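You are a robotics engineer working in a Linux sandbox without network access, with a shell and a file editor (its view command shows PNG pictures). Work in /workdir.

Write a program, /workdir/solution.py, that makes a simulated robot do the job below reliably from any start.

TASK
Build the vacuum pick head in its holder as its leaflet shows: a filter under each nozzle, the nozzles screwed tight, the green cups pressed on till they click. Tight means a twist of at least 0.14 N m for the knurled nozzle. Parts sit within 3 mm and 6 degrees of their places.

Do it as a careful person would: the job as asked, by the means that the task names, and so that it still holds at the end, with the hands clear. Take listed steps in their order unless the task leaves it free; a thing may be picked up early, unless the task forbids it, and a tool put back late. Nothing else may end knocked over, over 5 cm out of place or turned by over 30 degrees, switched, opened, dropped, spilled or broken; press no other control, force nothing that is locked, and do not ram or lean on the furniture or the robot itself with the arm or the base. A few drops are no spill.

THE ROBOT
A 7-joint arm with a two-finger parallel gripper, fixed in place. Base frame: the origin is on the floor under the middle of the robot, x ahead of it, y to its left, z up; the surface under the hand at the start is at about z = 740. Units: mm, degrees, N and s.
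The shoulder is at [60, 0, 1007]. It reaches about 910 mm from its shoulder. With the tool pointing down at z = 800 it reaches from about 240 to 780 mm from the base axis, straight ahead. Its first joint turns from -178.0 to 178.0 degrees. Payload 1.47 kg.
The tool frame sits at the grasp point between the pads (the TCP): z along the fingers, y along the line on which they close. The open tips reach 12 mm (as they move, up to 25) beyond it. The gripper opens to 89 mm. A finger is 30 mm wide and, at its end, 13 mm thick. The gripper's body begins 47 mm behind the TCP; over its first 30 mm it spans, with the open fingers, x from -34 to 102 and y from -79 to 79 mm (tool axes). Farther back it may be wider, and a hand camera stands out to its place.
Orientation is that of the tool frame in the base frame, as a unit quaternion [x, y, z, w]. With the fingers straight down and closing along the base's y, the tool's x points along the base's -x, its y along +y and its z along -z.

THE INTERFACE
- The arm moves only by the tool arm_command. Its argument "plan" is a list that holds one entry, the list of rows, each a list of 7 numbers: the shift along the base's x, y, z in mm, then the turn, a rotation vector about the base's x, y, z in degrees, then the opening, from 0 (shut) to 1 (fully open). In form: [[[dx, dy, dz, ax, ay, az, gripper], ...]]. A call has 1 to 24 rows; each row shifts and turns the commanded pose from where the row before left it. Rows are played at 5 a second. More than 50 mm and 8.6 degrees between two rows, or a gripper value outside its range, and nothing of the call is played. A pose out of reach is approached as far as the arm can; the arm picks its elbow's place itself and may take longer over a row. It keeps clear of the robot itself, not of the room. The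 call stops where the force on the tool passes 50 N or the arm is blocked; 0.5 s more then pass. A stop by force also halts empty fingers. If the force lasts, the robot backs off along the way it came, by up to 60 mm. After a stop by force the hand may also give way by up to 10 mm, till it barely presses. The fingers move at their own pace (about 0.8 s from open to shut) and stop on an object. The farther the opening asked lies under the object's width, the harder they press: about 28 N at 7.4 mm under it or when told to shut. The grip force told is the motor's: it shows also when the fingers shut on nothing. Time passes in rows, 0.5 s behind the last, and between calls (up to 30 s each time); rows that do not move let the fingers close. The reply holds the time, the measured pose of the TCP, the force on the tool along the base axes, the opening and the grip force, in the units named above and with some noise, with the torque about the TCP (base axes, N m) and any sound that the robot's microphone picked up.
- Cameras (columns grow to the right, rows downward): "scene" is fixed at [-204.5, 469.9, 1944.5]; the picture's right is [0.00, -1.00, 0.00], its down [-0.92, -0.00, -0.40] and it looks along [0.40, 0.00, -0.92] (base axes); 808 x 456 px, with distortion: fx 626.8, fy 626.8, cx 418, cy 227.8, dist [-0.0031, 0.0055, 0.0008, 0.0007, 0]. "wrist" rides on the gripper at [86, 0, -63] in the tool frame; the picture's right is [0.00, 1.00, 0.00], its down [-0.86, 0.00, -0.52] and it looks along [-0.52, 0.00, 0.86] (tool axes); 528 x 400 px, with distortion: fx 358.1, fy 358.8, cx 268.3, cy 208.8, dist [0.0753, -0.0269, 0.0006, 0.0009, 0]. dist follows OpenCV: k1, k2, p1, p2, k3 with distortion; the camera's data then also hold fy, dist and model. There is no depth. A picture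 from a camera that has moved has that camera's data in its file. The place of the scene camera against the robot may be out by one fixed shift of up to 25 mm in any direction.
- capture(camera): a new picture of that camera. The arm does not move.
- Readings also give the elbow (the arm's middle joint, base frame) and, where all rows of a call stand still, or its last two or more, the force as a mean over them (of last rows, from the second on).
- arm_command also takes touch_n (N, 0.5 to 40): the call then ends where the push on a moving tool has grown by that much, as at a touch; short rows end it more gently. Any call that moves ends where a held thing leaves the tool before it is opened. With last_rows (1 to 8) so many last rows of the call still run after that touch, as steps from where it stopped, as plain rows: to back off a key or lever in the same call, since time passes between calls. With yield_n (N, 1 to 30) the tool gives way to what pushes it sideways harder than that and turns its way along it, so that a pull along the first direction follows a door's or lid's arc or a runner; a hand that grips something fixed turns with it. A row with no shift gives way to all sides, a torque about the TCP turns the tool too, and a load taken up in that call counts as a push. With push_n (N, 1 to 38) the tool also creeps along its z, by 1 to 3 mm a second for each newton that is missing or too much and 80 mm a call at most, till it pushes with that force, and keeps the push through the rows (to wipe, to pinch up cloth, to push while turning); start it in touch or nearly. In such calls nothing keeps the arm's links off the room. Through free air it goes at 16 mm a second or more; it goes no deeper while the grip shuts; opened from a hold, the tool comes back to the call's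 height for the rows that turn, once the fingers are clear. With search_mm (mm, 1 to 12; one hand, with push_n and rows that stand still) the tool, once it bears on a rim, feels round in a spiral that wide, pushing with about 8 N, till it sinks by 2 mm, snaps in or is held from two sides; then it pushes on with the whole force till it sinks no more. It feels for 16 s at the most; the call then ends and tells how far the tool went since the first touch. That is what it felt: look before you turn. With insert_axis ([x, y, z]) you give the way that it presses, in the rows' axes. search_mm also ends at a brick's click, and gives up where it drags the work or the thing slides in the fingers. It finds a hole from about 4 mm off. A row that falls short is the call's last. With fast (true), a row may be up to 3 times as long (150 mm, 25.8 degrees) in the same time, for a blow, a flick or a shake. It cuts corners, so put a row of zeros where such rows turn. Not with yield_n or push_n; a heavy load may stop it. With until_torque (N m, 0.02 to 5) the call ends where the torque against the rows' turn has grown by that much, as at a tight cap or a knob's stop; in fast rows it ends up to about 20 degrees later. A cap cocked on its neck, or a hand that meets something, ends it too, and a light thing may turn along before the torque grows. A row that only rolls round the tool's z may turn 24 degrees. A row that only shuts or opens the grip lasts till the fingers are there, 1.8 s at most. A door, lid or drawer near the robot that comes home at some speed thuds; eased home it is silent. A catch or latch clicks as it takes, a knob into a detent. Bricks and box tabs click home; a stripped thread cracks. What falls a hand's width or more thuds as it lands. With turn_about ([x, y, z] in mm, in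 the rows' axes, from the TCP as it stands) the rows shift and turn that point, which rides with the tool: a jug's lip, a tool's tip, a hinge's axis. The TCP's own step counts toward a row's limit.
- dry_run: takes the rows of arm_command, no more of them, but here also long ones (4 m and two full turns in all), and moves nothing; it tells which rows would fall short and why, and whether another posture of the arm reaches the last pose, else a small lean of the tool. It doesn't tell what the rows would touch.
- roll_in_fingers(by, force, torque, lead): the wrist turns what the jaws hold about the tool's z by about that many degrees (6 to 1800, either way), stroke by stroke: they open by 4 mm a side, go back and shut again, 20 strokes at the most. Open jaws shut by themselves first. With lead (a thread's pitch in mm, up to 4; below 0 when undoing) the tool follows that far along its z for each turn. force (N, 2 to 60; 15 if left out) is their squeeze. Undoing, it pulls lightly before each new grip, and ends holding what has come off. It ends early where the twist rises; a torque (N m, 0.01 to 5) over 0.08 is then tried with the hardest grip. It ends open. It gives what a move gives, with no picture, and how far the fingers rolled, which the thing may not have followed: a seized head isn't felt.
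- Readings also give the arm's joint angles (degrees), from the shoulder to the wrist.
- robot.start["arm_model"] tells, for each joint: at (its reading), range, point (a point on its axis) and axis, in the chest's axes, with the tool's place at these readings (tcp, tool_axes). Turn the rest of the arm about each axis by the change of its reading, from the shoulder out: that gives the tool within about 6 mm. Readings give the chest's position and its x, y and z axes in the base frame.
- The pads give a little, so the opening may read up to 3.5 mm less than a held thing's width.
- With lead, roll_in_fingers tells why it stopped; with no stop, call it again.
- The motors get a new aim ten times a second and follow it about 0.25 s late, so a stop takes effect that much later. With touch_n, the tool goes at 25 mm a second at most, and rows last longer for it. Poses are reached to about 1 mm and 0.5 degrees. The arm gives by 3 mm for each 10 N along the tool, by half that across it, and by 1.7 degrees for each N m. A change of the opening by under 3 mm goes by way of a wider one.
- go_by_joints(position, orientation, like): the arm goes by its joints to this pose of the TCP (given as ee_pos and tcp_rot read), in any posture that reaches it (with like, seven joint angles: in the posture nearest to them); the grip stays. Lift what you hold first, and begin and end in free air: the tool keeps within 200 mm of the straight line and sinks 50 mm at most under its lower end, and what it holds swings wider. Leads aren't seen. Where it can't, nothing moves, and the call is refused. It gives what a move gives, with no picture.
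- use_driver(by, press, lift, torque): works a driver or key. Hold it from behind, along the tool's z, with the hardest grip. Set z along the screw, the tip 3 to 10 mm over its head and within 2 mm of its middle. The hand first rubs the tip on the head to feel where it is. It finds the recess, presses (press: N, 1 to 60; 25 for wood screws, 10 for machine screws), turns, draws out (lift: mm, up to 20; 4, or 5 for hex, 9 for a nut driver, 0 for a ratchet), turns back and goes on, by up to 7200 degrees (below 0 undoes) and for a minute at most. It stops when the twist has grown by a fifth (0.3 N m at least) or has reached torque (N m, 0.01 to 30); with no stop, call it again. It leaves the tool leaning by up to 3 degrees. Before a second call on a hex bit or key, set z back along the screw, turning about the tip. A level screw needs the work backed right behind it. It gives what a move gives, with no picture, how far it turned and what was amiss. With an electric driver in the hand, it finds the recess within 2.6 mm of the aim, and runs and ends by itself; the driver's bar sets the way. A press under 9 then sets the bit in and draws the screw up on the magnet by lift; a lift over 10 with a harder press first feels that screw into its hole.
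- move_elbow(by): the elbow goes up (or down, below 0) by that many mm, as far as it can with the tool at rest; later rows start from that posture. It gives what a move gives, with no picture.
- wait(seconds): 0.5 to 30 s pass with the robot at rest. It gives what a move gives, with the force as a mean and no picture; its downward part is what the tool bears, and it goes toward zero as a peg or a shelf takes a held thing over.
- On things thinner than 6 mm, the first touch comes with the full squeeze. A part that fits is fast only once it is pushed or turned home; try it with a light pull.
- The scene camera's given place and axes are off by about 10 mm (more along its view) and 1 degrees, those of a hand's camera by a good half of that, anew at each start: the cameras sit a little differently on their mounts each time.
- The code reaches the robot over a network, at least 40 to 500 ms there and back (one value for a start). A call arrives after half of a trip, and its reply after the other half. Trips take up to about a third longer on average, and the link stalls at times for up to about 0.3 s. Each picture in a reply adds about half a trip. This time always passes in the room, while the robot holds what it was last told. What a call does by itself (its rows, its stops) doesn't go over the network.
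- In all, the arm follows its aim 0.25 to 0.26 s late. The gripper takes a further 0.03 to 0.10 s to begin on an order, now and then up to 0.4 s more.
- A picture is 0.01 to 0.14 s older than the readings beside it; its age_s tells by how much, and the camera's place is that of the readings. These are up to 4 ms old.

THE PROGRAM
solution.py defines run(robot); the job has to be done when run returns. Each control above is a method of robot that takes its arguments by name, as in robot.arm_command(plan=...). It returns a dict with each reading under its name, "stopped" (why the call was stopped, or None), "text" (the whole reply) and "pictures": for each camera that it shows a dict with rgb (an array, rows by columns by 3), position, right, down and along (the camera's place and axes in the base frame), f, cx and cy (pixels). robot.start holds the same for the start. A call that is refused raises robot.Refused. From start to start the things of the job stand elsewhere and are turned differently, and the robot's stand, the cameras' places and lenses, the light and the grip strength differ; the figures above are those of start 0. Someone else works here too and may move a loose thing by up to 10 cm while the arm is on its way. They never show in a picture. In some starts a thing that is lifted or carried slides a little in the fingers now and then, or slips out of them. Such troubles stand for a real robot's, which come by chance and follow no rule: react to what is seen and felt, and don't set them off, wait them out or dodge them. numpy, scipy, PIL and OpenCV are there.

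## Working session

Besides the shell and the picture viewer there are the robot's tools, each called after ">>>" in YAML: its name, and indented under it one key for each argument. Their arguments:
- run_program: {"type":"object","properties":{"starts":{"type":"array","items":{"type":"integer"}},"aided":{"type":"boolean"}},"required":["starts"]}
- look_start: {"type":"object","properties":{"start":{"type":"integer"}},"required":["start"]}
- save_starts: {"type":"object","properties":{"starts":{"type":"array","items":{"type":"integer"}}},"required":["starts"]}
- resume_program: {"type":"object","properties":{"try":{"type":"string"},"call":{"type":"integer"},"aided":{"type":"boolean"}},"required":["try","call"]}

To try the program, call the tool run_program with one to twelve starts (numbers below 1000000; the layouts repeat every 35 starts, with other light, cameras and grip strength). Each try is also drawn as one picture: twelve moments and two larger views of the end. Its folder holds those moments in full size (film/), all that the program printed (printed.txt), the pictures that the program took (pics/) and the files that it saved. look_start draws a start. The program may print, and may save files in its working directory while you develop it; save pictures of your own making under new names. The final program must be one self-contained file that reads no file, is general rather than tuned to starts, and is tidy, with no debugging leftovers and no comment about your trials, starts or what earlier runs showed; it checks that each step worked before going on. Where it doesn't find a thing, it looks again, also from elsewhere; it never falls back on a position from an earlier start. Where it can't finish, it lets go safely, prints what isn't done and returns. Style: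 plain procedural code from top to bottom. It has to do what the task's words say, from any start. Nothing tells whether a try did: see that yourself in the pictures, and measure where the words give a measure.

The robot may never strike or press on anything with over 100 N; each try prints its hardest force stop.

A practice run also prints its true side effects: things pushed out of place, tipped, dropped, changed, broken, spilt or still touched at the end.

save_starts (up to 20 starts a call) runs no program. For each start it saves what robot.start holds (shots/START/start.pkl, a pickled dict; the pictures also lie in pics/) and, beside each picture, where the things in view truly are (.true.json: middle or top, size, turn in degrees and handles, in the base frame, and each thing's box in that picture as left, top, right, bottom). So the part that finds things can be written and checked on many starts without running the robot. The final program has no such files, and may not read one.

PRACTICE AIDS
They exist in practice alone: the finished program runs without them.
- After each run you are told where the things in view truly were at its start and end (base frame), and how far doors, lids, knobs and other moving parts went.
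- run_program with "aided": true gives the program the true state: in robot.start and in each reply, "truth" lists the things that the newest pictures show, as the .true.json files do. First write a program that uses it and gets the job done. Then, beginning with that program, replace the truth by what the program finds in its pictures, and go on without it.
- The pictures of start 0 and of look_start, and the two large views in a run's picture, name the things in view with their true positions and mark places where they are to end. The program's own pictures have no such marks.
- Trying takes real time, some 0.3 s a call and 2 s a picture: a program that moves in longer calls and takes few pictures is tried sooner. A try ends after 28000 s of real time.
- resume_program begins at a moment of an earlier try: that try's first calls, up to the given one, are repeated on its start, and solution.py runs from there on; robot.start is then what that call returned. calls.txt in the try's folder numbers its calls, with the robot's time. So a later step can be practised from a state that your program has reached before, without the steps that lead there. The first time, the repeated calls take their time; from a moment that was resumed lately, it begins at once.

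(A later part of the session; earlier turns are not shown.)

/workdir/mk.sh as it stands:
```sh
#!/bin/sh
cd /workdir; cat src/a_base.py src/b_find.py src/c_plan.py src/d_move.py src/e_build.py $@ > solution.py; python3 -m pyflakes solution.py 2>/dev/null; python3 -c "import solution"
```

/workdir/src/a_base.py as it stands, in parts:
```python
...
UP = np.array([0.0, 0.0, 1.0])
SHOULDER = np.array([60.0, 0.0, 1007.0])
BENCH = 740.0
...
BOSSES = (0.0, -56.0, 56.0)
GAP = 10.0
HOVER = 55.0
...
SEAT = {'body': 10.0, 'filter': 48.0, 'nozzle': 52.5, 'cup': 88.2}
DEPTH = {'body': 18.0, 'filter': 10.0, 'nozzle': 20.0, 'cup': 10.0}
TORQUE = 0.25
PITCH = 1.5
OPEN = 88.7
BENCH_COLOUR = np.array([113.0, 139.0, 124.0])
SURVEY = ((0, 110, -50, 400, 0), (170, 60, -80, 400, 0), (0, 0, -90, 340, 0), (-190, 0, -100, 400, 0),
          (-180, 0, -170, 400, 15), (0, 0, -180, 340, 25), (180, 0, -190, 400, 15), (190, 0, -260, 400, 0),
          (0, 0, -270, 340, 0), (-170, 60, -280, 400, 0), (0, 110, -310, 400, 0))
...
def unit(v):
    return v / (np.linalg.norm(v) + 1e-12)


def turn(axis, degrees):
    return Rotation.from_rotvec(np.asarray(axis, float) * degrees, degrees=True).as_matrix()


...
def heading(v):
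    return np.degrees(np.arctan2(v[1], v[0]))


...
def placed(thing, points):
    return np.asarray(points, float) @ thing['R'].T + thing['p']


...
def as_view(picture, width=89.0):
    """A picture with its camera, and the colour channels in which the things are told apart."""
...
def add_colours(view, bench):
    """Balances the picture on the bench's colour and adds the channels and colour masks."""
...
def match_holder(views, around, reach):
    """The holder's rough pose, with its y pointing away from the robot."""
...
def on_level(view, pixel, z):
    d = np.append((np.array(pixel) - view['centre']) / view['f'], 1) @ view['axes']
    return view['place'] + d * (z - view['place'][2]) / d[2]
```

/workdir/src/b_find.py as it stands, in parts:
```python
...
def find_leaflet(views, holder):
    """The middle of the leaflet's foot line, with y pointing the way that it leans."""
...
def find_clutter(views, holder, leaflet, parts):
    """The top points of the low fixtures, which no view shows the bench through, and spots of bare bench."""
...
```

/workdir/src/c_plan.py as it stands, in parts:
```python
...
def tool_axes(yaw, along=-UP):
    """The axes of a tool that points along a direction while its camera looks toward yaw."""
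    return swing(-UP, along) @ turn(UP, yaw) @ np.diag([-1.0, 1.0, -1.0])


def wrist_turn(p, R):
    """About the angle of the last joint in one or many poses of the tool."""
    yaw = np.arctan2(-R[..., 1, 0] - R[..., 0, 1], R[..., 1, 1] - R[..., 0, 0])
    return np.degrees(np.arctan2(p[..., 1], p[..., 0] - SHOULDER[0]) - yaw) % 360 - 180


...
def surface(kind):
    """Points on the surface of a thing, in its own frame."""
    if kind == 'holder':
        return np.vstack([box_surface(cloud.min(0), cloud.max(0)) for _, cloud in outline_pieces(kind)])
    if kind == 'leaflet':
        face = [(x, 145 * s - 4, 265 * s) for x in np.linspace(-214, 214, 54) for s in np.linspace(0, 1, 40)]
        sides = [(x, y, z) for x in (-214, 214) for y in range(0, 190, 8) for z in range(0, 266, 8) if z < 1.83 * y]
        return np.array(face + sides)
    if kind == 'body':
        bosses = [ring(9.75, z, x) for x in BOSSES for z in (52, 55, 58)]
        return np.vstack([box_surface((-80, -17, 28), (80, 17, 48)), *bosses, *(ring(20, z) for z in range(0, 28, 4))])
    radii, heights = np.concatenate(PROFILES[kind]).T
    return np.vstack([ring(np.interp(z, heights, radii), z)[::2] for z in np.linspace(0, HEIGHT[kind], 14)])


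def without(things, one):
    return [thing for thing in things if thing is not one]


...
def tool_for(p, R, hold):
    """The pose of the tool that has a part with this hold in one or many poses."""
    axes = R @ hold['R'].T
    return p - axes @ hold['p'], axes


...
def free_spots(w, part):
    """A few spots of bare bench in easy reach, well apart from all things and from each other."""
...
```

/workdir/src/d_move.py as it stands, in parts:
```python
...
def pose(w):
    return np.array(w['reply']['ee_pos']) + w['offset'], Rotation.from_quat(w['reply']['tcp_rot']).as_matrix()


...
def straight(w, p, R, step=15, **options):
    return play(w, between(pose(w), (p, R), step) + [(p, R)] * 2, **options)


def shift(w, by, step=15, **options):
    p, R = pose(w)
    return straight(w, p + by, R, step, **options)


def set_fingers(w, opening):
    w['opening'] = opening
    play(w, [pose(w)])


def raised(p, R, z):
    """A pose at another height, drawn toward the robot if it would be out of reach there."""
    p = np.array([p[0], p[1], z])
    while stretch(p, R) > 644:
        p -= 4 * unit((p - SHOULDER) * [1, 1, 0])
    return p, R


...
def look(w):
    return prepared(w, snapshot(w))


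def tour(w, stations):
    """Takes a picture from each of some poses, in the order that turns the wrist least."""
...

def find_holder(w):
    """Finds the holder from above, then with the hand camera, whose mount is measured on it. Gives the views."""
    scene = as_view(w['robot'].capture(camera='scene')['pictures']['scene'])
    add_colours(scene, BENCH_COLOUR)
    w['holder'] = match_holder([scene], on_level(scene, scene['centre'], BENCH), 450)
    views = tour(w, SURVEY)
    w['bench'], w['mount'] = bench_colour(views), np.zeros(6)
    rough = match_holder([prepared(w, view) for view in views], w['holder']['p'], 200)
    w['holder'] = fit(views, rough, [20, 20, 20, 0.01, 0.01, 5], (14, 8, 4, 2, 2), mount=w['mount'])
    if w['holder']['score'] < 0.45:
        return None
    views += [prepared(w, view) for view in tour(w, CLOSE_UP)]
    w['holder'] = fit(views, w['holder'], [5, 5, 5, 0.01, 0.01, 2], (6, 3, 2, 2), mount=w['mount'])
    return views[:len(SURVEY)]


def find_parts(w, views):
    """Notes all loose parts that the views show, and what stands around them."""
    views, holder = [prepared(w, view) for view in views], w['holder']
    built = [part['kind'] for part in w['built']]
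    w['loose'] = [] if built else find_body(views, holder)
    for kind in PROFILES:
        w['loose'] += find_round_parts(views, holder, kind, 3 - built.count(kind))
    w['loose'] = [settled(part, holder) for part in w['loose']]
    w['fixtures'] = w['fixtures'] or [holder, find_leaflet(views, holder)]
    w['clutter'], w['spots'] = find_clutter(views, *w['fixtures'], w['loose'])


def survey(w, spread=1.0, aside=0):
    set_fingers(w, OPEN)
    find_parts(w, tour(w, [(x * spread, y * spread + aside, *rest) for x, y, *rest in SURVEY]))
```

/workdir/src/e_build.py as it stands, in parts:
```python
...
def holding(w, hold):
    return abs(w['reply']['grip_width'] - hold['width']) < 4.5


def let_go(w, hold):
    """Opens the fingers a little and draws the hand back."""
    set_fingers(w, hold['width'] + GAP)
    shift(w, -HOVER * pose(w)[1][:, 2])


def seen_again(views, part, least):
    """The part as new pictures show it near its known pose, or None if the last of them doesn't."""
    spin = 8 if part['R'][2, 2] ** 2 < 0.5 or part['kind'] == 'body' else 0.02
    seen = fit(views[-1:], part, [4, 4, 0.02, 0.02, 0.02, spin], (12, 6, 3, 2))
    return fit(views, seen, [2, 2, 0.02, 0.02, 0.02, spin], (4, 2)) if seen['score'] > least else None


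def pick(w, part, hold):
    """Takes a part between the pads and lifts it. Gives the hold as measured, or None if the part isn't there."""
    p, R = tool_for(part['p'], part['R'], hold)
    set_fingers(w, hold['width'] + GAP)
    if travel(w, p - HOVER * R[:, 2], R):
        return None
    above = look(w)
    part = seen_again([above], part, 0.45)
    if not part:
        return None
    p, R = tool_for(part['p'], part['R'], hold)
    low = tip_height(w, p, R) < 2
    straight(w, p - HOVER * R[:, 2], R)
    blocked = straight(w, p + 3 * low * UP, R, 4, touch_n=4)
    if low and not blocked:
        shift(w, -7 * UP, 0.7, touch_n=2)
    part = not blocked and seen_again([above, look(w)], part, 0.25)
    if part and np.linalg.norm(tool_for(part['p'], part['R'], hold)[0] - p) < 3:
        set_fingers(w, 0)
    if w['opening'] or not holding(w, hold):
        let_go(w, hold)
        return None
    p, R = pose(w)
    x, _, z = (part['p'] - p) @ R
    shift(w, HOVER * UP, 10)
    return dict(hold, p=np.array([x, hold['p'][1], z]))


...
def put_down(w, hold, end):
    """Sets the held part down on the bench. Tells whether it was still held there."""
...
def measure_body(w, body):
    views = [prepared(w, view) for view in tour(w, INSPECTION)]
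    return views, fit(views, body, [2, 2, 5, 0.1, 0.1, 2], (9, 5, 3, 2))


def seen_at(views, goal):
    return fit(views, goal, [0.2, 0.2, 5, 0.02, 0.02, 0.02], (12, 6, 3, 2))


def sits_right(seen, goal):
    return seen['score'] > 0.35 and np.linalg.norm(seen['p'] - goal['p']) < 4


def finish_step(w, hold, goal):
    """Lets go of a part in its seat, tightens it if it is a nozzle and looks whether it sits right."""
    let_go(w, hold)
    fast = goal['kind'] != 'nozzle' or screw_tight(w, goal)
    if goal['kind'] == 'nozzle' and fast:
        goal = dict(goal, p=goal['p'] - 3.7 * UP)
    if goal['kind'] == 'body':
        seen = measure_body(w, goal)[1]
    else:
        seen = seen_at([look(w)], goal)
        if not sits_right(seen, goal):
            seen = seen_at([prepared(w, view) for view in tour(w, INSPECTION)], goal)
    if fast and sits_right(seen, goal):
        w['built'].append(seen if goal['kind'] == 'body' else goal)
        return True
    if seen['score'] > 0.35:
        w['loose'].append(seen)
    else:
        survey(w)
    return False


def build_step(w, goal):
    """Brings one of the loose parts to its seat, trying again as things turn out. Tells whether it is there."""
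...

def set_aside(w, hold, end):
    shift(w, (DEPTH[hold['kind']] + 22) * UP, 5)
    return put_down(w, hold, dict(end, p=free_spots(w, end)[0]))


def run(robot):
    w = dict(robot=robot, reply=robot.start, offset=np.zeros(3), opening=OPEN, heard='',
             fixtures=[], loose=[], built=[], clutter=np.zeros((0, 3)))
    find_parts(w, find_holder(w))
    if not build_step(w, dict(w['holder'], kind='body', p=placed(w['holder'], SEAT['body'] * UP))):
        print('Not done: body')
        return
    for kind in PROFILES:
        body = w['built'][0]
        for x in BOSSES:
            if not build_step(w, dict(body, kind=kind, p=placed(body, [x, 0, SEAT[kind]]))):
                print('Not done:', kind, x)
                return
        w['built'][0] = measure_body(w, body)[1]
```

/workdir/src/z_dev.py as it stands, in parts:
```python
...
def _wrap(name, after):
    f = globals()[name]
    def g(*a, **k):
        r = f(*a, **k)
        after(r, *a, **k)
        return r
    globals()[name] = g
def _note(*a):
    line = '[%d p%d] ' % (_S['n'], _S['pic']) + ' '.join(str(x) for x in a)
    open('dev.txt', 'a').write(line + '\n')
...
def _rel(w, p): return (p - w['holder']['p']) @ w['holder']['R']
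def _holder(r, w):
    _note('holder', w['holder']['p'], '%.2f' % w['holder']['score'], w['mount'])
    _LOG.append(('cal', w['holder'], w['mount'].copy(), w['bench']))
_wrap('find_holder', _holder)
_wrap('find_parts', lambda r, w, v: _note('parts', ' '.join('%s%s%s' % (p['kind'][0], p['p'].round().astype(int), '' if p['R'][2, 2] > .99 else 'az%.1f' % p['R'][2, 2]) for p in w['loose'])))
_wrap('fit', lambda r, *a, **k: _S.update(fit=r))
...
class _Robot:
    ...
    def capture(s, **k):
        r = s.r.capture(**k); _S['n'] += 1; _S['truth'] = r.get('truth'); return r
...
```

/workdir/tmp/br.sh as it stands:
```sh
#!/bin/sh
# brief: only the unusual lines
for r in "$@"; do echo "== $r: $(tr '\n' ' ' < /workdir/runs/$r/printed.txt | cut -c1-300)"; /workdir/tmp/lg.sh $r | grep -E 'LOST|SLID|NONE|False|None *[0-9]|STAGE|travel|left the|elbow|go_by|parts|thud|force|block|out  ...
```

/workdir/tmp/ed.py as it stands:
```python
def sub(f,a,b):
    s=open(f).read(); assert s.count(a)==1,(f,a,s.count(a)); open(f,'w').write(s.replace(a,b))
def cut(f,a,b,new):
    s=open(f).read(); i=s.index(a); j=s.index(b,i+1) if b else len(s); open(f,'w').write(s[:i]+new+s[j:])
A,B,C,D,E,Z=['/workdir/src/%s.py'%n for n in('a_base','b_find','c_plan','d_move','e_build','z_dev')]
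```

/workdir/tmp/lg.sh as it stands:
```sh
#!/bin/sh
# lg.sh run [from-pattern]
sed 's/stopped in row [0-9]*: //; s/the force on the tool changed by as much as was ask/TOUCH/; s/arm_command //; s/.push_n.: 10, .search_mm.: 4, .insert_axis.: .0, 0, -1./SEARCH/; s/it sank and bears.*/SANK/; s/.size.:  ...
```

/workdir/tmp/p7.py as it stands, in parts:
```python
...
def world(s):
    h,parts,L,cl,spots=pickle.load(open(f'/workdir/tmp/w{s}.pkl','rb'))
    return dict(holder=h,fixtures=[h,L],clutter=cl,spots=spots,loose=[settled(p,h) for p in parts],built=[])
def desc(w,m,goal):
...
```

```bash
cd /workdir/tmp && cat > e1.py <<'EOF'
from ed import *
sub(A,"TORQUE = 0.25\n","TORQUE = 0.25\nBOUNDS = ((450, -220), (450, 330), (-390, 330), (-390, 160))\n")
sub(C,"""    if kind == 'body':
        bosses = [ring""","""    if kind == 'bounds':
        line = np.vstack([np.linspace(a, b, 35) for a, b in itertools.pairwise(BOUNDS)])
        return np.array([(x, y, z) for x, y in line for z in range(0, 340, 25)])
    if kind == 'body':
        bosses = [ring""")
sub(D,"""    w['fixtures'] = w['fixtures'] or [holder, find_leaflet(views, holder)]
    w['clutter'], w['spots'] = find_clutter(views, *w['fixtures'], w['loose'])
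""","""    w['fixtures'] = w['fixtures'] or [holder, find_leaflet(views, holder), dict(holder, kind='bounds')]
    w['clutter'], w['spots'] = find_clutter(views, holder, w['fixtures'][1], w['loose'])
""")
cut(D,'def find_holder(','    views = tour(w, SURVEY)','''def holder_from_above(w, enough):
    """The holder's rough pose in the scene camera. The arm moves aside unless the match is good enough."""
    bearing, matches = heading(pose(w)[0] - SHOULDER), []
    for side in (0, 35, -35):
        if side:
            p = SHOULDER + turn(UP, bearing + side) @ [360, 0, 50]
            straight(w, p, tool_axes(bearing + side - 180 - wrist_turn(*pose(w))), 45)
        scene = as_view(w['robot'].capture(camera='scene')['pictures']['scene'])
        add_colours(scene, BENCH_COLOUR)
        matches.append(match_holder([scene], on_level(scene, scene['centre'], BENCH), 450))
        if matches[-1]['score'] > enough:
            break
    return max(matches, key=lambda match: match['score'])


def find_holder(w, enough):
    """Finds the holder from above, then with the hand camera, whose mount is measured on it. Gives the views."""
    w['holder'] = holder_from_above(w, enough)
''')
cut(E,"    part = not blocked and seen_again(","    p, R = pose(w)\n    x, _, z","""    if part['kind'] != 'body':
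        part = seen_again([above, look(w)], part, 0.25)
    if part and not blocked and np.linalg.norm(tool_for(part['p'], part['R'], hold)[0] - p) < 3:
        set_fingers(w, 0)
    if w['opening'] or not holding(w, hold):
        let_go(w, hold)
        return None
""")
sub(E,"""    shift(w, HOVER * UP, 10)
    return dict(hold, p=np.array([x, hold['p'][1], z]))
""","""    shift(w, HOVER * UP, 10)
    return dict(hold, p=np.array([x, hold['p'][1], z])) if holding(w, hold) else None
""")
cut(E,"def set_aside(",None,'''def set_aside(w, hold, end):
    """Puts a part that missed its seat back on the bench, so that it can be taken anew."""
    shift(w, (DEPTH[hold['kind']] + 22) * UP, 5)
    spots = free_spots(w, end)
    return bool(spots) and put_down(w, hold, dict(end, p=spots[0]))


def build_stage(w, kind):
    """Fits all parts of one kind, then looks them over and redoes any that is amiss. Tells whether all sit right."""
    base = w['holder'] if kind == 'body' else w['built'][0]
    goals = [dict(base, kind=kind, p=placed(base, [x, 0, SEAT[kind]])) for x in BOSSES[:COUNT[kind]]]
    for _ in range(2):
        for goal in goals:
            if not build_step(w, goal):
                return False
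        if kind == 'body':
            return True
        views, w['built'][0] = measure_body(w, base)
        amiss = [part for part in w['built'] if part['kind'] == kind and not sits_right(seen_at(views, part), part)]
        if not amiss:
            return True
        for part in amiss:
            w['built'] = without(w['built'], part)
        goals = [dict(part, p=part['p'] + SCREW_TRAVEL * (kind == 'nozzle') * UP) for part in amiss]
        survey(w)
    return False


def build(w):
    views = find_holder(w, 0.42) or find_holder(w, 1.0)
    if not views:
        print('The holder was not found.')
        return
    find_parts(w, views)
    for kind in COUNT:
        if not build_stage(w, kind):
            return


def leave(w):
    """Sets down what may still be held, and lifts the open hand clear of the work."""
    release(w)
    p, R = pose(w)
    straight(w, *raised(p, R, max(p[2], BENCH + 260)))


def run(robot):
    w = dict(robot=robot, reply=robot.start, offset=np.zeros(3), opening=OPEN, heard='',
             fixtures=[], loose=[], built=[], clutter=np.zeros((0, 3)))
    try:
        build(w)
    except robot.Refused as refusal:
        print('A call was refused:', refusal)
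    leave(w)
    built = [part['kind'] for part in w['built']]
    missing = [f'{count - built.count(kind)} x {kind}' for kind, count in COUNT.items() if built.count(kind) < count]
    print('Not done, still to be fitted: ' + ', '.join(missing) if missing else 'The pick head is built.')
''')
sub(E,"goal['p'] - 3.7 * UP","goal['p'] - SCREW_TRAVEL * UP")
sub(A,"TORQUE = 0.25\n","TORQUE = 0.25\nSCREW_TRAVEL = 3.7\nCOUNT = {'body': 1, 'filter': 3, 'nozzle': 3, 'cup': 3}\n")
sub(D,"""def survey(w, spread=1.0, aside=0):
    set_fingers(w, OPEN)
""","""def release(w):
    \"\"\"Opens the hand wide. Anything still in it is first lowered until it rests.\"\"\"
    if not w['opening'] and w['reply']['grip_width'] > 5:
        shift(w, (BENCH - pose(w)[0][2]) * UP, 4, touch_n=3)
        set_fingers(w, min(w['reply']['grip_width'] + GAP, OPEN))
        shift(w, -HOVER * pose(w)[1][:, 2])
    set_fingers(w, OPEN)


def survey(w, spread=1.0, aside=0):
    release(w)
""")
sub(Z,"def _holder(r, w):","def _holder(r, w, e):")
sub(Z,"_wrap('find_holder', _holder)","_wrap('find_holder', _holder)\n_wrap('match_holder', lambda r, *a: _note('match', r['p'], '%.2f' % r['score']))")
EOF
python3 e1.py; cd ..; ./mk.sh src/z_dev.py; cd tmp; sed -i "s/fixtures=\[h,L\]/fixtures=[h,L,dict(h,kind='bounds')]/" p7.py; (python3 p7.py all 0 1 2 3 4 5 6 7 8 9 10 11 12 13 14 15 > o1.txt 2>&1 &); python3 p7.py all 16 17 18 19 20 21 22 23 24 26 27 31 32 33; cat o1.txt
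```

```text
16 |b c2 |f c6 |f c6 |f c6 |n c2 |n c2 |n c2 |c c2 |c c4 |c c16 t30 l30/30 tip4.1/102.3 D624/532 7.6s
17 |b c2 |f c6 |f c6 |f c6 |n c2 |n c3 |n c2 |c c2 |c c2 |c c3 7.0s
18 |b c1 |f c8 |f c6 |f c6 |n c2 |n c2 |n c2 |c c8 t20 l20/20 tip5.9/104.1 D624/415 |c c3 |c c3 8.7s
19 |b c2 |f c6 |f c8 |f c6 |n c3 |n c2 |n c2 |c c4 |c c2 |c c2 11.6s
20 |b c2 |f c6 |f c6 |f c6 |n c2 |n c2 |n c3 |c c2 |c c4 |c c2 7.2s
21 |b c1 |f c6 |f c12 t20 l20/20 tip11.7/69.6 D602/454 |f c8 |n c2 |n c2 |n c2 |c c2 |c c2 |c c2 9.8s
22 |b c2 |f c6 |f c6 |f c6 |n c2 |n c2 |n c2 |c c2 |c c2 |c c2 7.4s
23 |b c1 |f c6 |f c6 |f c6 |n c2 |n c8 |n c2 |c c2 |c c4 |c c2 8.1s
24 |b c7 |f c6 |f c6 |f c6 |n c3 |n c3 |n c3 |c c2 |c c2 |c c64 t-130 l50/40 tip1.6/2.6 D463/431 S |c c28 t-40 l50/40 tip5.1/99.7 D426/570 32.0s
26 |b c11 |f c6 |f c6 |f c6 |n c2 |n c2 |n c2 |c c5 |c c5 |c c23 t-10 l10/10 tip23.4/111.6 D507/464 16.8s
27 |b c2 |f c6 |f c6 |f c6 |n c2 |n c2 |n c3 |c c2 |c c2 |c c36 t-90 l2/0 tip8.5/8.9 D425/376 S |c c28 t-40 l50/40 tip5.1/99.7 D478/568 21.1s
31 |b c1 |f c6 |f c6 |f c6 |n c2 |n c2 |n c5 |c c8 |c c4 |c c64 t-130 l50/40 tip1.6/2.7 D440/463 S |c c29 t-40 l50/40 tip5.1/99.7 D476/580 24.9s
32 |b c2 |f c6 |f c6 |f c7 |n c2 |n c2 |n c2 |c c2 |c c2 |c c68 t-130 l50/40 tip1.6/2.7 D614/550 S |c c30 t-60 l30/60 tip3.3/100.1 D452/561 24.9s
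33 |b c4 |f c7 |f c12 t20 l20/20 tip11.7/69.6 D610/470 |f c6 |n c2 |n c2 |n c2 |c c2 |c c9 t20 l20/20 tip5.9/104.0 D628/483 |c c2 8.6s
0 |b c2 |f c6 |f c8 |f c6 |n c2 |n c4 |n c2 |c c2 |c c7 |c c2 17.4s
1 |b c2 |f c6 |f c6 |f c6 |n c2 |n c2 |n c2 |c c2 |c c6 |c c2 7.7s
2 |b c2 |f c6 |f c6 |f c6 |n c3 |n c2 |n c3 |c c2 |c c4 |c c2 9.7s
3 |b c2 |f c6 |f c8 |f c6 |n c2 |n c3 |n c2 |c c3 |c c2 |c c2 6.8s
4 |b c2 |f c10 |f c6 |f c6 |n c2 |n c3 |n c2 |c c2 |c c3 |c c2 9.8s
5 |b c2 |f c6 |f c6 |f c6 |n c5 |n c6 |n c4 |c c2 |c c2 |c c2 5.9s
6 |b c2 |f c6 |f c6 |f c6 |n c2 |n c2 |n c2 |c c2 |c c2 |c c3 5.3s
7 |b c2 |f c6 |f c6 |f c6 |n c2 |n c2 |n c3 |c c2 |c c2 |c c2 4.0s
8 |b c2 |f c15 t20 l20/20 tip11.7/69.7 D631/467 |f c6 |f c6 |n c2 |n c2 |n c2 |c c4 |c c2 |c c3 5.9s
9 |b c2 |f c23 t20 l20/20 tip7.5/65.6 D642/457 |f c6 |f c9 |n c2 |n c2 |n c2 |c c2 |c c2 |c c4 11.1s
10 |b c2 |f c7 |f c6 |f c6 |n c2 |n c4 |n c2 |c c5 |c c2 |c c69 t-130 l50/40 tip1.6/2.6 D449/523 S |c c31 t-60 l30/60 tip3.3/100.1 D391/582 37.4s
11 |b c2 |f c6 |f c6 |f c8 |n c14 t20 l20/20 tip6.0/68.5 D640/483 |n c4 |n c3 |c c2 |c c11 |c c7 14.4s
12 |b c2 |f c9 |f c6 |f c6 |n c2 |n c3 |n c2 |c c5 |c c4 |c c2 9.2s
13 |b c1 |f c6 |f c10 |f c7 |n c2 |n c2 |n c2 |c c2 |c c2 |c c2 10.7s
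14 |b c2 |f c6 |f c6 |f c6 |n c2 |n c2 |n c3 |c c2 |c c4 |c c2 5.1s
15 |b c2 |f c6 |f c6 |f c6 |n c2 |n c9 t20 l20/20 tip6.0/68.5 D625/474 |n c2 |c c6 |c c2 |c c2 5.9s
```

```bash
cd /workdir && cat > src/z_slip.py <<'EOF'


_DROP = {'filter': 2, 'nozzle': 1, 'cup': 1}
_N = {}
_put_in = put_in
def put_in(w, hold, end):
    k = hold['kind']; _N[k] = _N.get(k, 0) + 1
    if _N[k] == _DROP.get(k):
        p, R = pose(w)
        shift(w, 25 * UP)
        w['opening'] = hold['width'] + 12
        shift(w, 30 * unit((end['p'] - p) * [1, 1, 0]), 10)
        _note('DROPPED', k, pose(w)[0])
        set_fingers(w, 0)
        return False
    return _put_in(w, hold, end)
EOF
./mk.sh src/z_dev.py src/z_slip.py
```

```text
(no output)
```

>>> run_program:
  starts: [25,28,29,30,34,1,4,13]
  aided: true

```text
start 25: the program ran to its end; ended at 1180 s after 520 calls; force stops 0; side effects: none; picture: runs/018_start25/film.png
truly, at the start (base frame, mm): pick head body middle [300.0, 341.0, 769.0], turned -13.0 degrees; bronze filter middle [409.0, 537.0, 752.0], turned -71.0 degrees; bronze filter middle [227.0, 460.0, 752.0], turned -123.0 degrees; bronze filter middle [298.0, 635.0, 752.0], turned -163.0 degrees; knurled nozzle middle [166.0, 420.0, 764.0], turned -76.0 degrees; suction cup middle [488.0, 396.0, 753.0], turned -170.0 degrees; knurled nozzle middle [369.0, 601.0, 764.0], turned -127.0 degrees; suction cup middle [354.0, 188.0, 753.0], turned -33.0 degrees; knurled nozzle middle [472.0, 300.0, 764.0], turned -37.0 degrees; suction cup middle [645.0, 367.0, 753.0], turned -50.0 degrees; pick head leaflet middle [551.0, 621.0, 873.0], turned -45.0 degrees
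truly, at the end (base frame, mm): pick head body middle [357.0, 427.0, 779.0], turned 135.0 degrees; knurled nozzle middle [318.0, 467.0, 823.0], turned -62.0 degrees; suction cup middle [397.0, 388.0, 851.0], turned 32.0 degrees; knurled nozzle middle [357.0, 427.0, 823.0], turned -154.0 degrees; suction cup middle [318.0, 467.0, 851.0], turned -101.0 degrees; knurled nozzle middle [397.0, 388.0, 823.0], turned 63.0 degrees; suction cup middle [357.0, 427.0, 851.0], turned -114.0 degrees; pick head leaflet middle [551.0, 621.0, 873.0], turned -45.0 degrees
The pick head is built.

start 28: the program ran to its end; ended at 970 s after 384 calls; force stops 0; side effects: none; picture: runs/018_start28/film.png
truly, at the start (base frame, mm): pick head body middle [259.0, 399.0, 769.0], turned 161.0 degrees; bronze filter middle [326.0, 277.0, 752.0], turned 161.0 degrees; bronze filter middle [324.0, 632.0, 752.0], turned -47.0 degrees; bronze filter middle [392.0, 552.0, 752.0], turned 114.0 degrees; knurled nozzle middle [514.0, 421.0, 764.0], turned -145.0 degrees; suction cup middle [358.0, 234.0, 753.0], turned -12.0 degrees; knurled nozzle middle [438.0, 296.0, 764.0], turned 83.0 degrees; suction cup middle [491.0, 462.0, 753.0], turned -55.0 degrees; knurled nozzle middle [403.0, 485.0, 764.0], turned -25.0 degrees; suction cup middle [526.0, 342.0, 753.0], turned 59.0 degrees
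truly, at the end (base frame, mm): pick head body middle [358.0, 427.0, 779.0], turned -45.0 degrees; knurled nozzle middle [397.0, 387.0, 823.0], turned 27.0 degrees; suction cup middle [397.0, 387.0, 851.0], turned 178.0 degrees; knurled nozzle middle [318.0, 467.0, 823.0], turned -161.0 degrees; suction cup middle [358.0, 427.0, 851.0], turned -99.0 degrees; knurled nozzle middle [358.0, 427.0, 823.0], turned -18.0 degrees; suction cup middle [318.0, 467.0, 851.0], turned 163.0 degrees; pick head leaflet middle [527.0, 622.0, 873.0], turned -46.0 degrees
The pick head is built.

start 29: the program ran to its end; ended at 1081 s after 428 calls; force stops 0; side effects: none; picture: runs/018_start29/film.png
truly, at the start (base frame, mm): pick head body middle [471.0, 119.0, 769.0], turned 79.0 degrees; bronze filter middle [738.0, 118.0, 752.0], turned 129.0 degrees; bronze filter middle [548.0, 440.0, 752.0], turned -170.0 degrees; bronze filter middle [576.0, 374.0, 752.0], turned -54.0 degrees; knurled nozzle middle [752.0, -60.0, 764.0], turned 93.0 degrees; suction cup middle [679.0, 232.0, 753.0], turned 51.0 degrees; knurled nozzle middle [589.0, -22.0, 764.0], turned -176.0 degrees; suction cup middle [637.0, 287.0, 753.0], turned -148.0 degrees; knurled nozzle middle [678.0, -42.0, 764.0], turned 102.0 degrees; suction cup middle [548.0, 23.0, 753.0], turned -103.0 degrees; yellow hose plug middle [273.0, 454.0, 747.0], turned -135.0 degrees
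truly, at the end (base frame, mm): pick head body middle [605.0, 180.0, 779.0], turned -45.0 degrees; knurled nozzle middle [645.0, 140.0, 823.0], turned 156.0 degrees; suction cup middle [605.0, 180.0, 851.0], turned 47.0 degrees; knurled nozzle middle [605.0, 180.0, 823.0], turned -160.0 degrees; suction cup middle [645.0, 140.0, 851.0], turned -172.0 degrees; knurled nozzle middle [565.0, 219.0, 823.0], turned 109.0 degrees; suction cup middle [565.0, 219.0, 851.0], turned -88.0 degrees; pick head leaflet middle [798.0, 374.0, 873.0], turned -45.0 degrees
The pick head is built.

start 30: the program ran to its end; ended at 625 s after 294 calls; force stops 0; side effects: air hose3 b was pushed out of place; picture: runs/018_start30/film.png
truly, at the start (base frame, mm): pick head body middle [412.0, 242.0, 769.0], turned 10.0 degrees; bronze filter middle [488.0, 456.0, 752.0], turned 143.0 degrees; bronze filter middle [710.0, 213.0, 752.0], turned 60.0 degrees; bronze filter middle [277.0, 245.0, 752.0], turned -161.0 degrees; knurled nozzle middle [596.0, 350.0, 764.0], turned -4.0 degrees; suction cup middle [613.0, 42.0, 753.0], turned 132.0 degrees; knurled nozzle middle [496.0, 48.0, 764.0], turned -82.0 degrees; suction cup middle [657.0, 267.0, 753.0], turned 23.0 degrees; knurled nozzle middle [669.0, 169.0, 764.0], turned 129.0 degrees; suction cup middle [538.0, 102.0, 753.0], turned -128.0 degrees; blue hose plug middle [176.0, 498.0, 747.0], turned 45.0 degrees; yellow hose plug middle [202.0, 524.0, 747.0], turned -135.0 degrees; yellow hose plug middle [147.0, 470.0, 747.0], turned 45.0 degrees
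truly, at the end (base frame, mm): pick head body middle [533.0, 251.0, 779.0], turned -45.0 degrees; bronze filter middle [494.0, 291.0, 810.0], turned 74.0 degrees; bronze filter middle [533.0, 252.0, 810.0], turned 173.0 degrees; knurled nozzle middle [596.0, 350.0, 764.0], turned -4.0 degrees; suction cup middle [613.0, 42.0, 753.0], turned 132.0 degrees; knurled nozzle middle [496.0, 48.0, 764.0], turned -82.0 degrees; suction cup middle [657.0, 267.0, 753.0], turned 23.0 degrees; knurled nozzle middle [669.0, 169.0, 764.0], turned 129.0 degrees; suction cup middle [538.0, 102.0, 753.0], turned -128.0 degrees; pick head leaflet middle [729.0, 430.0, 873.0], turned -46.0 degrees; yellow hose plug middle [247.0, 570.0, 747.0], turned 45.0 degrees
Not done, still to be fitted: 1 x filter, 3 x nozzle, 3 x cup

start 34: the program ran to its end; ended at 1237 s after 432 calls; force stops 0; side effects: none; picture: runs/018_start34/film.png
truly, at the start (base frame, mm): pick head body middle [347.0, 258.0, 769.0], turned -42.0 degrees; bronze filter middle [683.0, 273.0, 752.0], turned -177.0 degrees; bronze filter middle [707.0, 228.0, 752.0], turned -23.0 degrees; bronze filter middle [545.0, 121.0, 752.0], turned -179.0 degrees; knurled nozzle middle [489.0, 396.0, 764.0], turned 122.0 degrees; suction cup middle [548.0, 61.0, 753.0], turned 161.0 degrees; knurled nozzle middle [411.0, 139.0, 764.0], turned -126.0 degrees; suction cup middle [745.0, 173.0, 753.0], turned -89.0 degrees; knurled nozzle middle [457.0, 202.0, 764.0], turned 79.0 degrees; suction cup middle [594.0, 330.0, 753.0], turned -162.0 degrees; pick head leaflet middle [727.0, 445.0, 873.0], turned -45.0 degrees; yellow hose plug middle [202.0, 524.0, 747.0], turned -135.0 degrees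; blue hose plug middle [176.0, 498.0, 747.0], turned 45.0 degrees; yellow hose plug middle [147.0, 470.0, 747.0], turned 45.0 degrees; blue hose plug middle [119.0, 441.0, 747.0], turned 45.0 degrees
truly, at the end (base frame, mm): pick head body middle [534.0, 252.0, 779.0], turned -45.0 degrees; knurled nozzle middle [573.0, 212.0, 823.0], turned -13.0 degrees; suction cup middle [573.0, 212.0, 851.0], turned 3.0 degrees; knurled nozzle middle [534.0, 252.0, 823.0], turned -132.0 degrees; suction cup middle [494.0, 291.0, 851.0], turned -123.0 degrees; knurled nozzle middle [494.0, 291.0, 823.0], turned 73.0 degrees; suction cup middle [534.0, 252.0, 851.0], turned -166.0 degrees; pick head leaflet middle [727.0, 445.0, 873.0], turned -45.0 degrees
The pick head is built.

start 1: the program ran to its end; ended at 1172 s after 484 calls; force stops 0; side effects: none; picture: runs/018_start1/film.png
truly, at the start (base frame, mm): pick head body middle [662.0, 264.0, 769.0], turned -50.0 degrees; bronze filter middle [484.0, 496.0, 752.0], turned 177.0 degrees; bronze filter middle [533.0, 441.0, 752.0], turned 23.0 degrees; bronze filter middle [330.0, 203.0, 752.0], turned -30.0 degrees; knurled nozzle middle [669.0, 157.0, 764.0], turned 8.0 degrees; suction cup middle [530.0, 95.0, 753.0], turned 49.0 degrees; knurled nozzle middle [578.0, 349.0, 764.0], turned -27.0 degrees; suction cup middle [408.0, 130.0, 753.0], turned 0.0 degrees; knurled nozzle middle [450.0, 201.0, 764.0], turned -71.0 degrees; suction cup middle [790.0, 166.0, 753.0], turned -5.0 degrees
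truly, at the end (base frame, mm): pick head body middle [534.0, 251.0, 779.0], turned -45.0 degrees; knurled nozzle middle [495.0, 291.0, 823.0], turned -6.0 degrees; suction cup middle [534.0, 251.0, 851.0], turned 62.0 degrees; knurled nozzle middle [573.0, 211.0, 823.0], turned 66.0 degrees; suction cup middle [573.0, 211.0, 851.0], turned -157.0 degrees; knurled nozzle middle [534.0, 251.0, 823.0], turned -56.0 degrees; suction cup middle [495.0, 291.0, 851.0], turned 10.0 degrees; pick head leaflet middle [727.0, 444.0, 873.0], turned -45.0 degrees
The pick head is built.

start 4: the program ran to its end; ended at 1193 s after 501 calls; force stops 0; side effects: head cup2 on the floor; picture: runs/018_start4/film.png
truly, at the start (base frame, mm): pick head body middle [376.0, -217.0, 769.0], turned -95.0 degrees; bronze filter middle [694.0, -146.0, 752.0], turned -139.0 degrees; bronze filter middle [475.0, -314.0, 752.0], turned -170.0 degrees; bronze filter middle [605.0, -230.0, 752.0], turned -1.0 degrees; knurled nozzle middle [464.0, -81.0, 764.0], turned -136.0 degrees; suction cup middle [571.0, -292.0, 753.0], turned -7.0 degrees; knurled nozzle middle [419.0, -467.0, 764.0], turned -31.0 degrees; suction cup middle [543.0, -329.0, 753.0], turned 45.0 degrees; knurled nozzle middle [278.0, -295.0, 764.0], turned -73.0 degrees; suction cup middle [286.0, -143.0, 753.0], turned 144.0 degrees
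truly, at the end (base frame, mm): pick head body middle [463.0, -251.0, 779.0], turned 45.0 degrees; knurled nozzle middle [423.0, -290.0, 823.0], turned -107.0 degrees; suction cup middle [503.0, -211.0, 851.0], turned 8.0 degrees; knurled nozzle middle [463.0, -251.0, 823.0], turned 25.0 degrees; suction cup middle [463.0, -251.0, 851.0], turned -10.0 degrees; knurled nozzle middle [503.0, -211.0, 823.0], turned -18.0 degrees; suction cup middle [386.0, 80.0, 13.0], turned 178.0 degrees; pick head leaflet middle [645.0, -440.0, 873.0], turned -134.0 degrees; yellow hose plug middle [737.0, 81.0, 747.0], turned 135.0 degrees; blue hose plug middle [710.0, 108.0, 747.0], turned -45.0 degrees; yellow hose plug middle [682.0, 136.0, 747.0], turned -45.0 degrees
Not done, still to be fitted: 1 x cup

start 13: the program ran to its end; ended at 917 s after 385 calls; force stops 0; side effects: head nozzle1 on the floor; picture: runs/018_start13/film.png
truly, at the start (base frame, mm): pick head body middle [337.0, 365.0, 769.0], turned 42.0 degrees; bronze filter middle [492.0, 516.0, 752.0], turned 1.0 degrees; bronze filter middle [477.0, 586.0, 752.0], turned 112.0 degrees; bronze filter middle [354.0, 605.0, 752.0], turned -43.0 degrees; knurled nozzle middle [249.0, 460.0, 764.0], turned 29.0 degrees; suction cup middle [529.0, 371.0, 753.0], turned -10.0 degrees; knurled nozzle middle [518.0, 174.0, 764.0], turned -131.0 degrees; suction cup middle [422.0, 258.0, 753.0], turned 87.0 degrees; knurled nozzle middle [409.0, 566.0, 764.0], turned 113.0 degrees; suction cup middle [452.0, 216.0, 753.0], turned 34.0 degrees; pick head leaflet middle [586.0, 657.0, 873.0], turned -45.0 degrees
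truly, at the end (base frame, mm): pick head body middle [393.0, 463.0, 779.0], turned 135.0 degrees; bronze filter middle [433.0, 424.0, 810.0], turned -14.0 degrees; knurled nozzle middle [393.0, 463.0, 823.0], turned 23.0 degrees; suction cup middle [529.0, 371.0, 753.0], turned -10.0 degrees; suction cup middle [422.0, 258.0, 753.0], turned 87.0 degrees; knurled nozzle middle [353.0, 503.0, 823.0], turned 164.0 degrees; suction cup middle [452.0, 216.0, 753.0], turned 34.0 degrees; pick head leaflet middle [586.0, 657.0, 873.0], turned -45.0 degrees
Not done, still to be fitted: 1 x nozzle, 3 x cup
```

```bash
cd /workdir && sed -i "s/|parts|/|parts|DROP|down|/" tmp/br.sh; tmp/br.sh 018_start30 018_start4 018_start13 | grep -v 'go_by\|elbow'
```

```text
== 018_start30: Not done, still to be fitted: 1 x filter, 3 x nozzle, 3 x cup 
[39 p14] parts b[411 242 740] f[710 212 740] f[487 456 740] f[276 245 740] n[495 48 740] n[595 350 740] n[669 169 740] c[656 268 740] c[537 102 740] c
[89 p24] {} t 178.2 [487.1 424. 860.2] F [0.1, -0.6, 0.0] w 23.9 None ['heard: thud'] 
[89 p24] DROPPED filter [486.6 424.1 860.4]
[122 p35] parts f[477 492 747]az-0.0 f[710 212 740] n[495 48 740] n[595 350 740] n[669 169 740] c[656 268 740] c[537 102 740] c[612 42 740]
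[140 p39] plan filter c42 t-130 [12.2 0. 19.3] ['38', '50'] STAGE
[144 p40] seen filter [476.6 492. 746.9] LOST 0.00
[144 p40] pick None 21.6 [ 19 36 24 105 41 33 76]
[174 p51] parts f[472 574 747]az-0.0 n[495 48 740] n[595 350 740] n[669 169 740] c[656 267 740] c[537 102 740] c[612 42 740]
[174 p51] plan filter c57 t-90 [-3. 0. 23.] ['2', '0'] STAGE
[189 p53] down filter True [333.7 432.2 746.3] [ 80 20 -24 118 12 44 79]
[189 p53] plan filter c39 t-40 [ 1.7 0. 36.2] ['50', '40'] STAGE
[200 p55] {} t 410.4 [331.1 445.4 824.3] F [1.1, -0.4, 1.3] w 0.2 the held thing left the tool; the commanded pose is [] 
[200 p55] travel the held thing left the tool; the command [343.6 444.4 790. ] [330.4 445.2 824.8] [ 80.7 34.1 -20.6 95.4 -1.5 69.2 69.9]
[200 p55] down filter False [322.5 438.7 741.6] [ 81 34 -21 95 -2 69 70]
[236 p66] parts f[164 495 746]az0.1 n[495 48 740] n[595 350 740] n[669 169 740] c[656 268 740] c[537 102 740] c[612 42 740]
[236 p66] plan filter NONE 1
[265 p77] parts f[164 495 746]az0.2 n[495 48 740] n[595 350 740] n[669 169 740] c[656 268 740] c[537 102 740] c[612 42 740]
[265 p77] plan filter NONE 1
[292 p88] parts n[495 48 740] n[595 350 740] n[669 169 740] c[656 268 740] c[537 102 740] c[612 42 740]
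[292 p88] plan filter NONE 0
== 018_start4: Not done, still to be fitted: 1 x cup 
[37 p14] parts b[ 376 -217 739] f[ 476 -314 739] f[ 606 -230 739] f[ 695 -146 739] n[465 -81 739] n[ 278 -295 739] n[ 419 -467 739] c[ 544 -329 739] c
[88 p24] DROPPED filter [ 575.1 -224.4 861.3]
[119 p35] parts f[ 631 -298 745]az0.0 f[ 476 -314 739] n[465 -81 739] n[ 278 -295 739] n[ 419 -467 739] c[ 544 -329 739] c[ 572 -293 739] c[ 286 -142 
[138 p39] plan filter c47 t-40 [ 1.7 0. 36.2] ['48', '40'] STAGE
[151 p41] down filter True [607.3 4.4 740.8] [-34 56 29 68 8 85 51]
[186 p50] DROPPED nozzle [ 463. -112.1 851.9]
[217 p61] parts n[465 -80 739] n[ 278 -295 739] n[ 419 -467 739] c[ 544 -329 739] c[ 572 -293 739] c[ 286 -143 739]
[279 p71] {} t 719.9 [ 457.5 -108.8 888. ] F [-0.8, -2.1, -0.3] w 0.0 the held thing left the tool; the commanded pose is [] 
[279 p71] travel the held thing left the tool; the commande [ 424.2 -290.5 876.3] [ 458.4 -109.1 888.2] [ 6.5 -4.9 -21.5 135.9 -2.6 48.9 -4.7]
[279 p71] put nozzle False [ 33.8 181.3 53.9]
[310 p82] parts n[422 -94 754]az0.0 c[ 544 -329 739] c[ 572 -293 739] c[ 285 -143 739]
[310 p82] plan nozzle c42 t-40 [ 4.7 0. 34.2] ['50', '40'] STAGE
[324 p84] down nozzle True [518.2 17.1 740.8] [ 10 54 -11 63 6 103 -6]
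[371 p93] {} t 970.8 [ 310.3 -157.6 851.7] F [-0.2, -0.2, 0.5] w 33.5 None ['heard: thud, thud, thud'] 
[371 p93] DROPPED cup [ 310.8 -157.9 851.9]
[372 p93] {} t 972.0 [ 310.2 -157.5 851.7] F [0.4, 0.3, 0.3] w 0.1 None ['heard: thud'] 
[405 p104] parts c[ 544 -329 739] c[ 572 -293 739]
[440 p112] plan cup NONE 0
[472 p123] parts 
[472 p123] plan cup NONE 0
[499 p134] parts 
[499 p134] plan cup NONE 0
== 018_start13: Not done, still to be fitted: 1 x nozzle, 3 x cup 
[39 p14] parts b[337 364 739] f[478 586 739] f[493 515 739] f[354 604 739] n[249 459 739] n[519 173 739] n[409 565 739] c[530 371 739] c[422 258 739] 
[93 p24] {} t 200.5 [351.5 574.8 859.9] F [1.0, 0.3, -0.3] w 23.7 None ['heard: thud'] 
[93 p24] DROPPED filter [352.2 574.3 859.8]
[125 p35] parts f[329 570 746]az-0.0 f[478 586 739] n[249 459 739] n[409 565 739] n[519 173 739] c[530 371 739] c[422 258 739] c[453 215 739]
[142 p39] plan filter c62 t-90 [-3. 0. 23.] ['4', '0'] STAGE
[155 p41] down filter True [161.4 478.9 745.7] [ 93 16 -16 123 6 42 73]
[155 p41] plan filter c39 t-40 [ 1.7 0. 36.2] ['50', '40'] STAGE
[170 p43] down filter True [150.4 478.9 741. ] [ 89 56 2 60 -17 101 -22]
[204 p52] pick None 0.0 [ 39 16 -19 123 8 42 -5]
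[205 p52] {} t 441.1 [518.1 174. 828.2] F [-0.3, 0.1, 0.4] w 88.4 None ['heard: thud'] 
[234 p63] parts n[249 459 739] n[409 565 739] c[530 371 739] c[422 258 739] c[453 215 739]
[245 p65] DROPPED nozzle [405.6 535.4 852.6]
[274 p76] parts n[249 459 739] n[364 594 739] c[530 371 739] c[422 258 739] c[453 215 739]
[322 p84] plan nozzle NONE 0
[355 p95] parts c[530 371 739] c[422 258 739] c[453 215 739]
[355 p95] plan nozzle NONE 0
[383 p106] parts c[530 371 739] c[422 258 739] c[453 215 739]
[383 p106] plan nozzle NONE 0
```

```bash
cd /workdir && tmp/br.sh 018_start25 018_start28 018_start29 018_start34 018_start1 | grep -v 'go_by\|elbow' | sed 's/parts .*\([fnc]\[[^]]*\]az[^ ]*\).*/parts .. \1/' | cut -c1-110
```

```text
== 018_start25: The pick head is built. 
[46 p14] parts b[299 340 740] f[409 537 740] f[298 635 740] f[227 460 740] n[165 419 740] n[368 600 740] n[472
[54 p15] {} t 94.2 [300.7 341.4 849.4] F [-0.2, 0.2, 0.1] w 0.1 the held thing left the tool; the commanded po
[54 p15] pick None 0.1 [ 54 1 0 137 0 42 67]
[87 p26] parts b[301 340 740] f[409 537 740] f[298 635 740] f[227 460 740] n[165 419 740] n[368 600 740] n[472
[141 p36] DROPPED filter [386.9 517.8 861.1]
[177 p47] parts f[397 517 740] f[227 460 740] n[165 419 740] n[368 600 740] n[472 299 740] c[645 366 740] c[48
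[235 p60] DROPPED nozzle [364.8 569.6 853. ]
[271 p71] parts n[165 419 740] n[366 597 740] n[472 299 740] c[488 396 740] c[645 366 740] c[353 187 740]
[365 p88] DROPPED cup [350.9 217.2 852.9]
[400 p99] parts .. c[371 196 751]az-0.0
[425 p105] seen cup [487.3 395. 739.8] LOST 0.17
[427 p105] pick None 31.3 [ 37 30 7 100 -5 50 6]
[459 p116] parts .. c[371 196 751]az-0.0
[473 p119] held [ 9.1 0. 27.5] SLID [1.6 0.3 0.9] 0.0 0.95
[480 p120] plan cup c49 t-90 [ 6.5 0. 23. ] ['10', '0'] STAGE
[493 p122] down cup True [121. 449.8 750.5] [ 61 10 22 130 -6 40 87]
== 018_start28: The pick head is built. 
[32 p14] parts b[258 399 740] f[391 552 740] f[323 632 740] f[325 277 740] n[514 420 740] n[402 485 740] n[437
[82 p24] DROPPED filter [322.7 305.9 862. ]
[109 p35] parts .. c[368 232 750]az0.0
[160 p48] DROPPED nozzle [484.3 421.2 852.3]
[186 p59] parts .. c[368 232 750]az0.0
[234 p67] plan nozzle c39 t-90 [ 0. 0. 21.] ['5', '0'] STAGE
[247 p69] down nozzle True [120.6 449.8 754.9] [ 62 10 20 130 -6 41 86]
[247 p69] plan nozzle c28 t-40 [ 7.7 0. 34.2] ['50', '40'] STAGE
[260 p71] down nozzle True [107.6 449.8 741.2] [ 66 56 32 65 -20 105 12]
[304 p80] DROPPED cup [497.7 355.9 852.9]
[329 p91] parts .. c[368 231 750]az0.0
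== 018_start29: The pick head is built. 
[40 p14] parts b[470 118 740] f[575 374 740] f[737 118 740] f[547 440 740] n[588 -22 740] n[677 -42 740] n[751
[91 p24] DROPPED filter [711.8 131.9 862.5]
[123 p35] parts .. f[732 114 746]az-0.0
[143 p39] plan filter c58 t-80 [ 2.8 0. 25.1] ['9', '10'] STAGE
[158 p41] down filter True [500.9 94.4 745.8] [ 48 13 -30 128 -4 44 111]
[158 p41] plan filter c41 t-40 [ 1.7 0. 36.2] ['50', '40'] STAGE
[173 p43] down filter True [500.9 107.4 741.2] [ 17 49 -24 76 30 98 13]
[209 p52] DROPPED nozzle [667.2 -13.6 853.6]
[240 p63] parts n[588 -22 740] n[677 -42 740] n[751 -60 740] c[636 288 740] c[678 233 740] c[546 23 740]
[334 p80] DROPPED cup [557. 52.5 853.3]
[369 p91] parts c[636 288 740] c[678 233 740] c[546 23 740]
== 018_start34: The pick head is built. 
[37 p14] parts b[347 257 740] f[707 227 740] f[683 272 740] f[545 120 740] n[411 138 740] n[456 201 740] n[488
[90 p24] {} t 206.6 [534.6 150.3 860.7] F [-0.6, -0.2, -0.5] w 23.4 None ['heard: thud'] 
[90 p24] DROPPED filter [534.8 149.7 860.9]
[122 p35] parts .. f[545 111 746]az0.0
[139 p39] plan filter c53 t-40 [ 1.7 0. 36.2] ['51', '40'] STAGE
[154 p41] down filter True [584. -26.2 741.4] [ 26 47 -16 80 -19 81 -45]
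[192 p50] DROPPED nozzle [433. 160.1 853.3]
[222 p61] parts n[415 141 740] n[456 201 740] n[489 395 740] c[594 329 740] c[746 173 740] c[548 60 740]
[315 p78] DROPPED cup [544.5 90.5 854.9]
[345 p89] parts .. c[541 1 766]az-1.0
[384 p97] plan cup c64 t-130 [ 5.2 0. 11.1] ['50', '40'] STAGE
[400 p99] down cup True [545.8 -13.7 759.5] [ 10 33 -36 110 57 76 34]
== 018_start1: The pick head is built. 
[40 p14] parts b[661 265 740] f[532 441 740] f[483 496 740] f[329 203 740] n[578 350 740] n[449 201 740] n[668
[91 p24] {} t 173.7 [484.7 464.9 862.4] F [0.0, 0.7, 0.8] w 25.0 None ['heard: thud'] 
[91 p24] DROPPED filter [484.1 464.6 862.2]
[127 p35] parts .. f[330 477 746]az0.0
[147 p39] plan filter c44 t-130 [12.2 0. 19.3] ['39', '50'] STAGE
[161 p41] down filter True [328.9 445.2 765.8] [105 31 -23 115 -48 55 133]
[161 p41] plan filter c1 t0 [-0. 0. 37.] ['0', '0'] STAGE
[174 p43] down filter True [328.9 445.3 741.8] [ 60 20 -1 115 1 45 3]
[208 p52] DROPPED nozzle [566.4 321.5 852. ]
[242 p63] parts n[576 345 740] n[449 201 740] n[668 157 740] c[790 166 740] c[407 130 740] c[530 95 740]
[247 p64] seen nozzle [575.8 345.1 740.3] LOST 0.00
[247 p64] pick None 40.1 [ 49 39 -20 87 15 56 -5]
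[278 p75] parts n[564 425 740] n[449 201 740] n[668 157 740] c[790 166 740] c[407 130 740] c[530 95 740]
[371 p92] {} t 939.1 [425.3 150.2 853.7] F [0.6, -0.2, -0.3] w 33.8 None ['heard: thud'] 
[371 p92] DROPPED cup [424.9 150. 853.7]
[403 p103] parts .. c[431 80 766]az-1.0
[438 p111] plan cup c66 t-130 [ 5.2 0. 11.1] ['50', '40'] STAGE
[456 p113] down cup True [538.9 -6.9 759.9] [ 6 30 -30 112 54 73 36]
```

```bash
cd /workdir && tmp/lg.sh 018_start30 '\[174' | head -24; ls runs/018_start30/pics | sed -n '50,62p' | tr '\n' ' '; ls runs/018_start30/film
```

```text
[174 p51] parts f[472 574 747]az-0.0 n[495 48 740] n[595 350 740] n[669 169 740] c[656 267 740] c[537 102 740] c[612 42 740]
[174 p51] plan filter c57 t-90 [-3. 0. 23.] ['2', '0'] STAGE
[179 p52] seen filter [472.2 574.1 746.7] [0.4 0.2 0. ] 1.00
[182 p53] seen filter [472.5 574.3 746.7] [0. 0.1 0. ] 1.00
[184 p53] pick [-0.8 0. 1. ] 11.5 [ 66 62 -27 48 23 73 126]
[187 p53] {'touch_n': 2.5} t 385.1 [338.5 429.5 770.3] F [-0.1, 0.1, 0.5] w 11.5 TOUCH [] 
[189 p53] down filter True [333.7 432.2 746.3] [ 80 20 -24 118 12 44 79]
[189 p53] plan filter c39 t-40 [ 1.7 0. 36.2] ['50', '40'] STAGE
[193 p54] seen filter [334.6 431. 746.1] [ 2.5 3.4 -0. ] 0.90
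[196 p54] {'touch_n': 2} t 403.8 [312.9 449. 767.7] F [0.8, 0.0, -0.2] w 22.5 TOUCHe [] 
[197 p55] seen filter [337. 434.4 746.1] [-0.5 0.1 0. ] 0.91
[199 p55] pick [-0.2 0. -0.4] 11.9 [111 38 -38 108 -29 60 125]
[200 p55] {} t 410.4 [331.1 445.4 824.3] F [1.1, -0.4, 1.3] w 0.2 the held thing left the tool; the commanded pose is [] 
[200 p55] travel the held thing left the tool; the command [343.6 444.4 790. ] [330.4 445.2 824.8] [ 80.7 34.1 -20.6 95.4 -1.5 69.2 69.9]
[200 p55] down filter False [322.5 438.7 741.6] [ 81 34 -21 95 -2 69 70]
[205 p56] go_by_joints {} t 420.9 [ 622.4 207.9 1019.8] F [0.4, 0.4, 0.0] w 88.9 None [] 
[227 p63] go_by_joints {} t 457.2 [ 330.9 484.1 1019.5] F [0.1, 0.0, -1.1] w 88.9 None [] 
[236 p66] parts f[164 495 746]az0.1 n[495 48 740] n[595 350 740] n[669 169 740] c[656 268 740] c[537 102 740] c[612 42 740]
[236 p66] plan filter NONE 1
[265 p77] parts f[164 495 746]az0.2 n[495 48 740] n[595 350 740] n[669 169 740] c[656 268 740] c[537 102 740] c[612 42 740]
[265 p77] plan filter NONE 1
[292 p88] parts n[495 48 740] n[595 350 740] n[669 169 740] c[656 268 740] c[537 102 740] c[612 42 740]
[292 p88] plan filter NONE 0
099_wrist.png 104_wrist.json 104_wrist.png 108_wrist.json 108_wrist.png 119_wrist.json 119_wrist.png 123_wrist.json 123_wrist.png 125_wrist.json 125_wrist.png 128_wrist.json 128_wrist.png 00_0s.png
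01_22s.png
02_49s.png
03_84s.png
04_111s.png
05_141s.png
06_181s.png
07_232s.png
08_292s.png
09_395s.png
10_501s.png
11_625s.png
```

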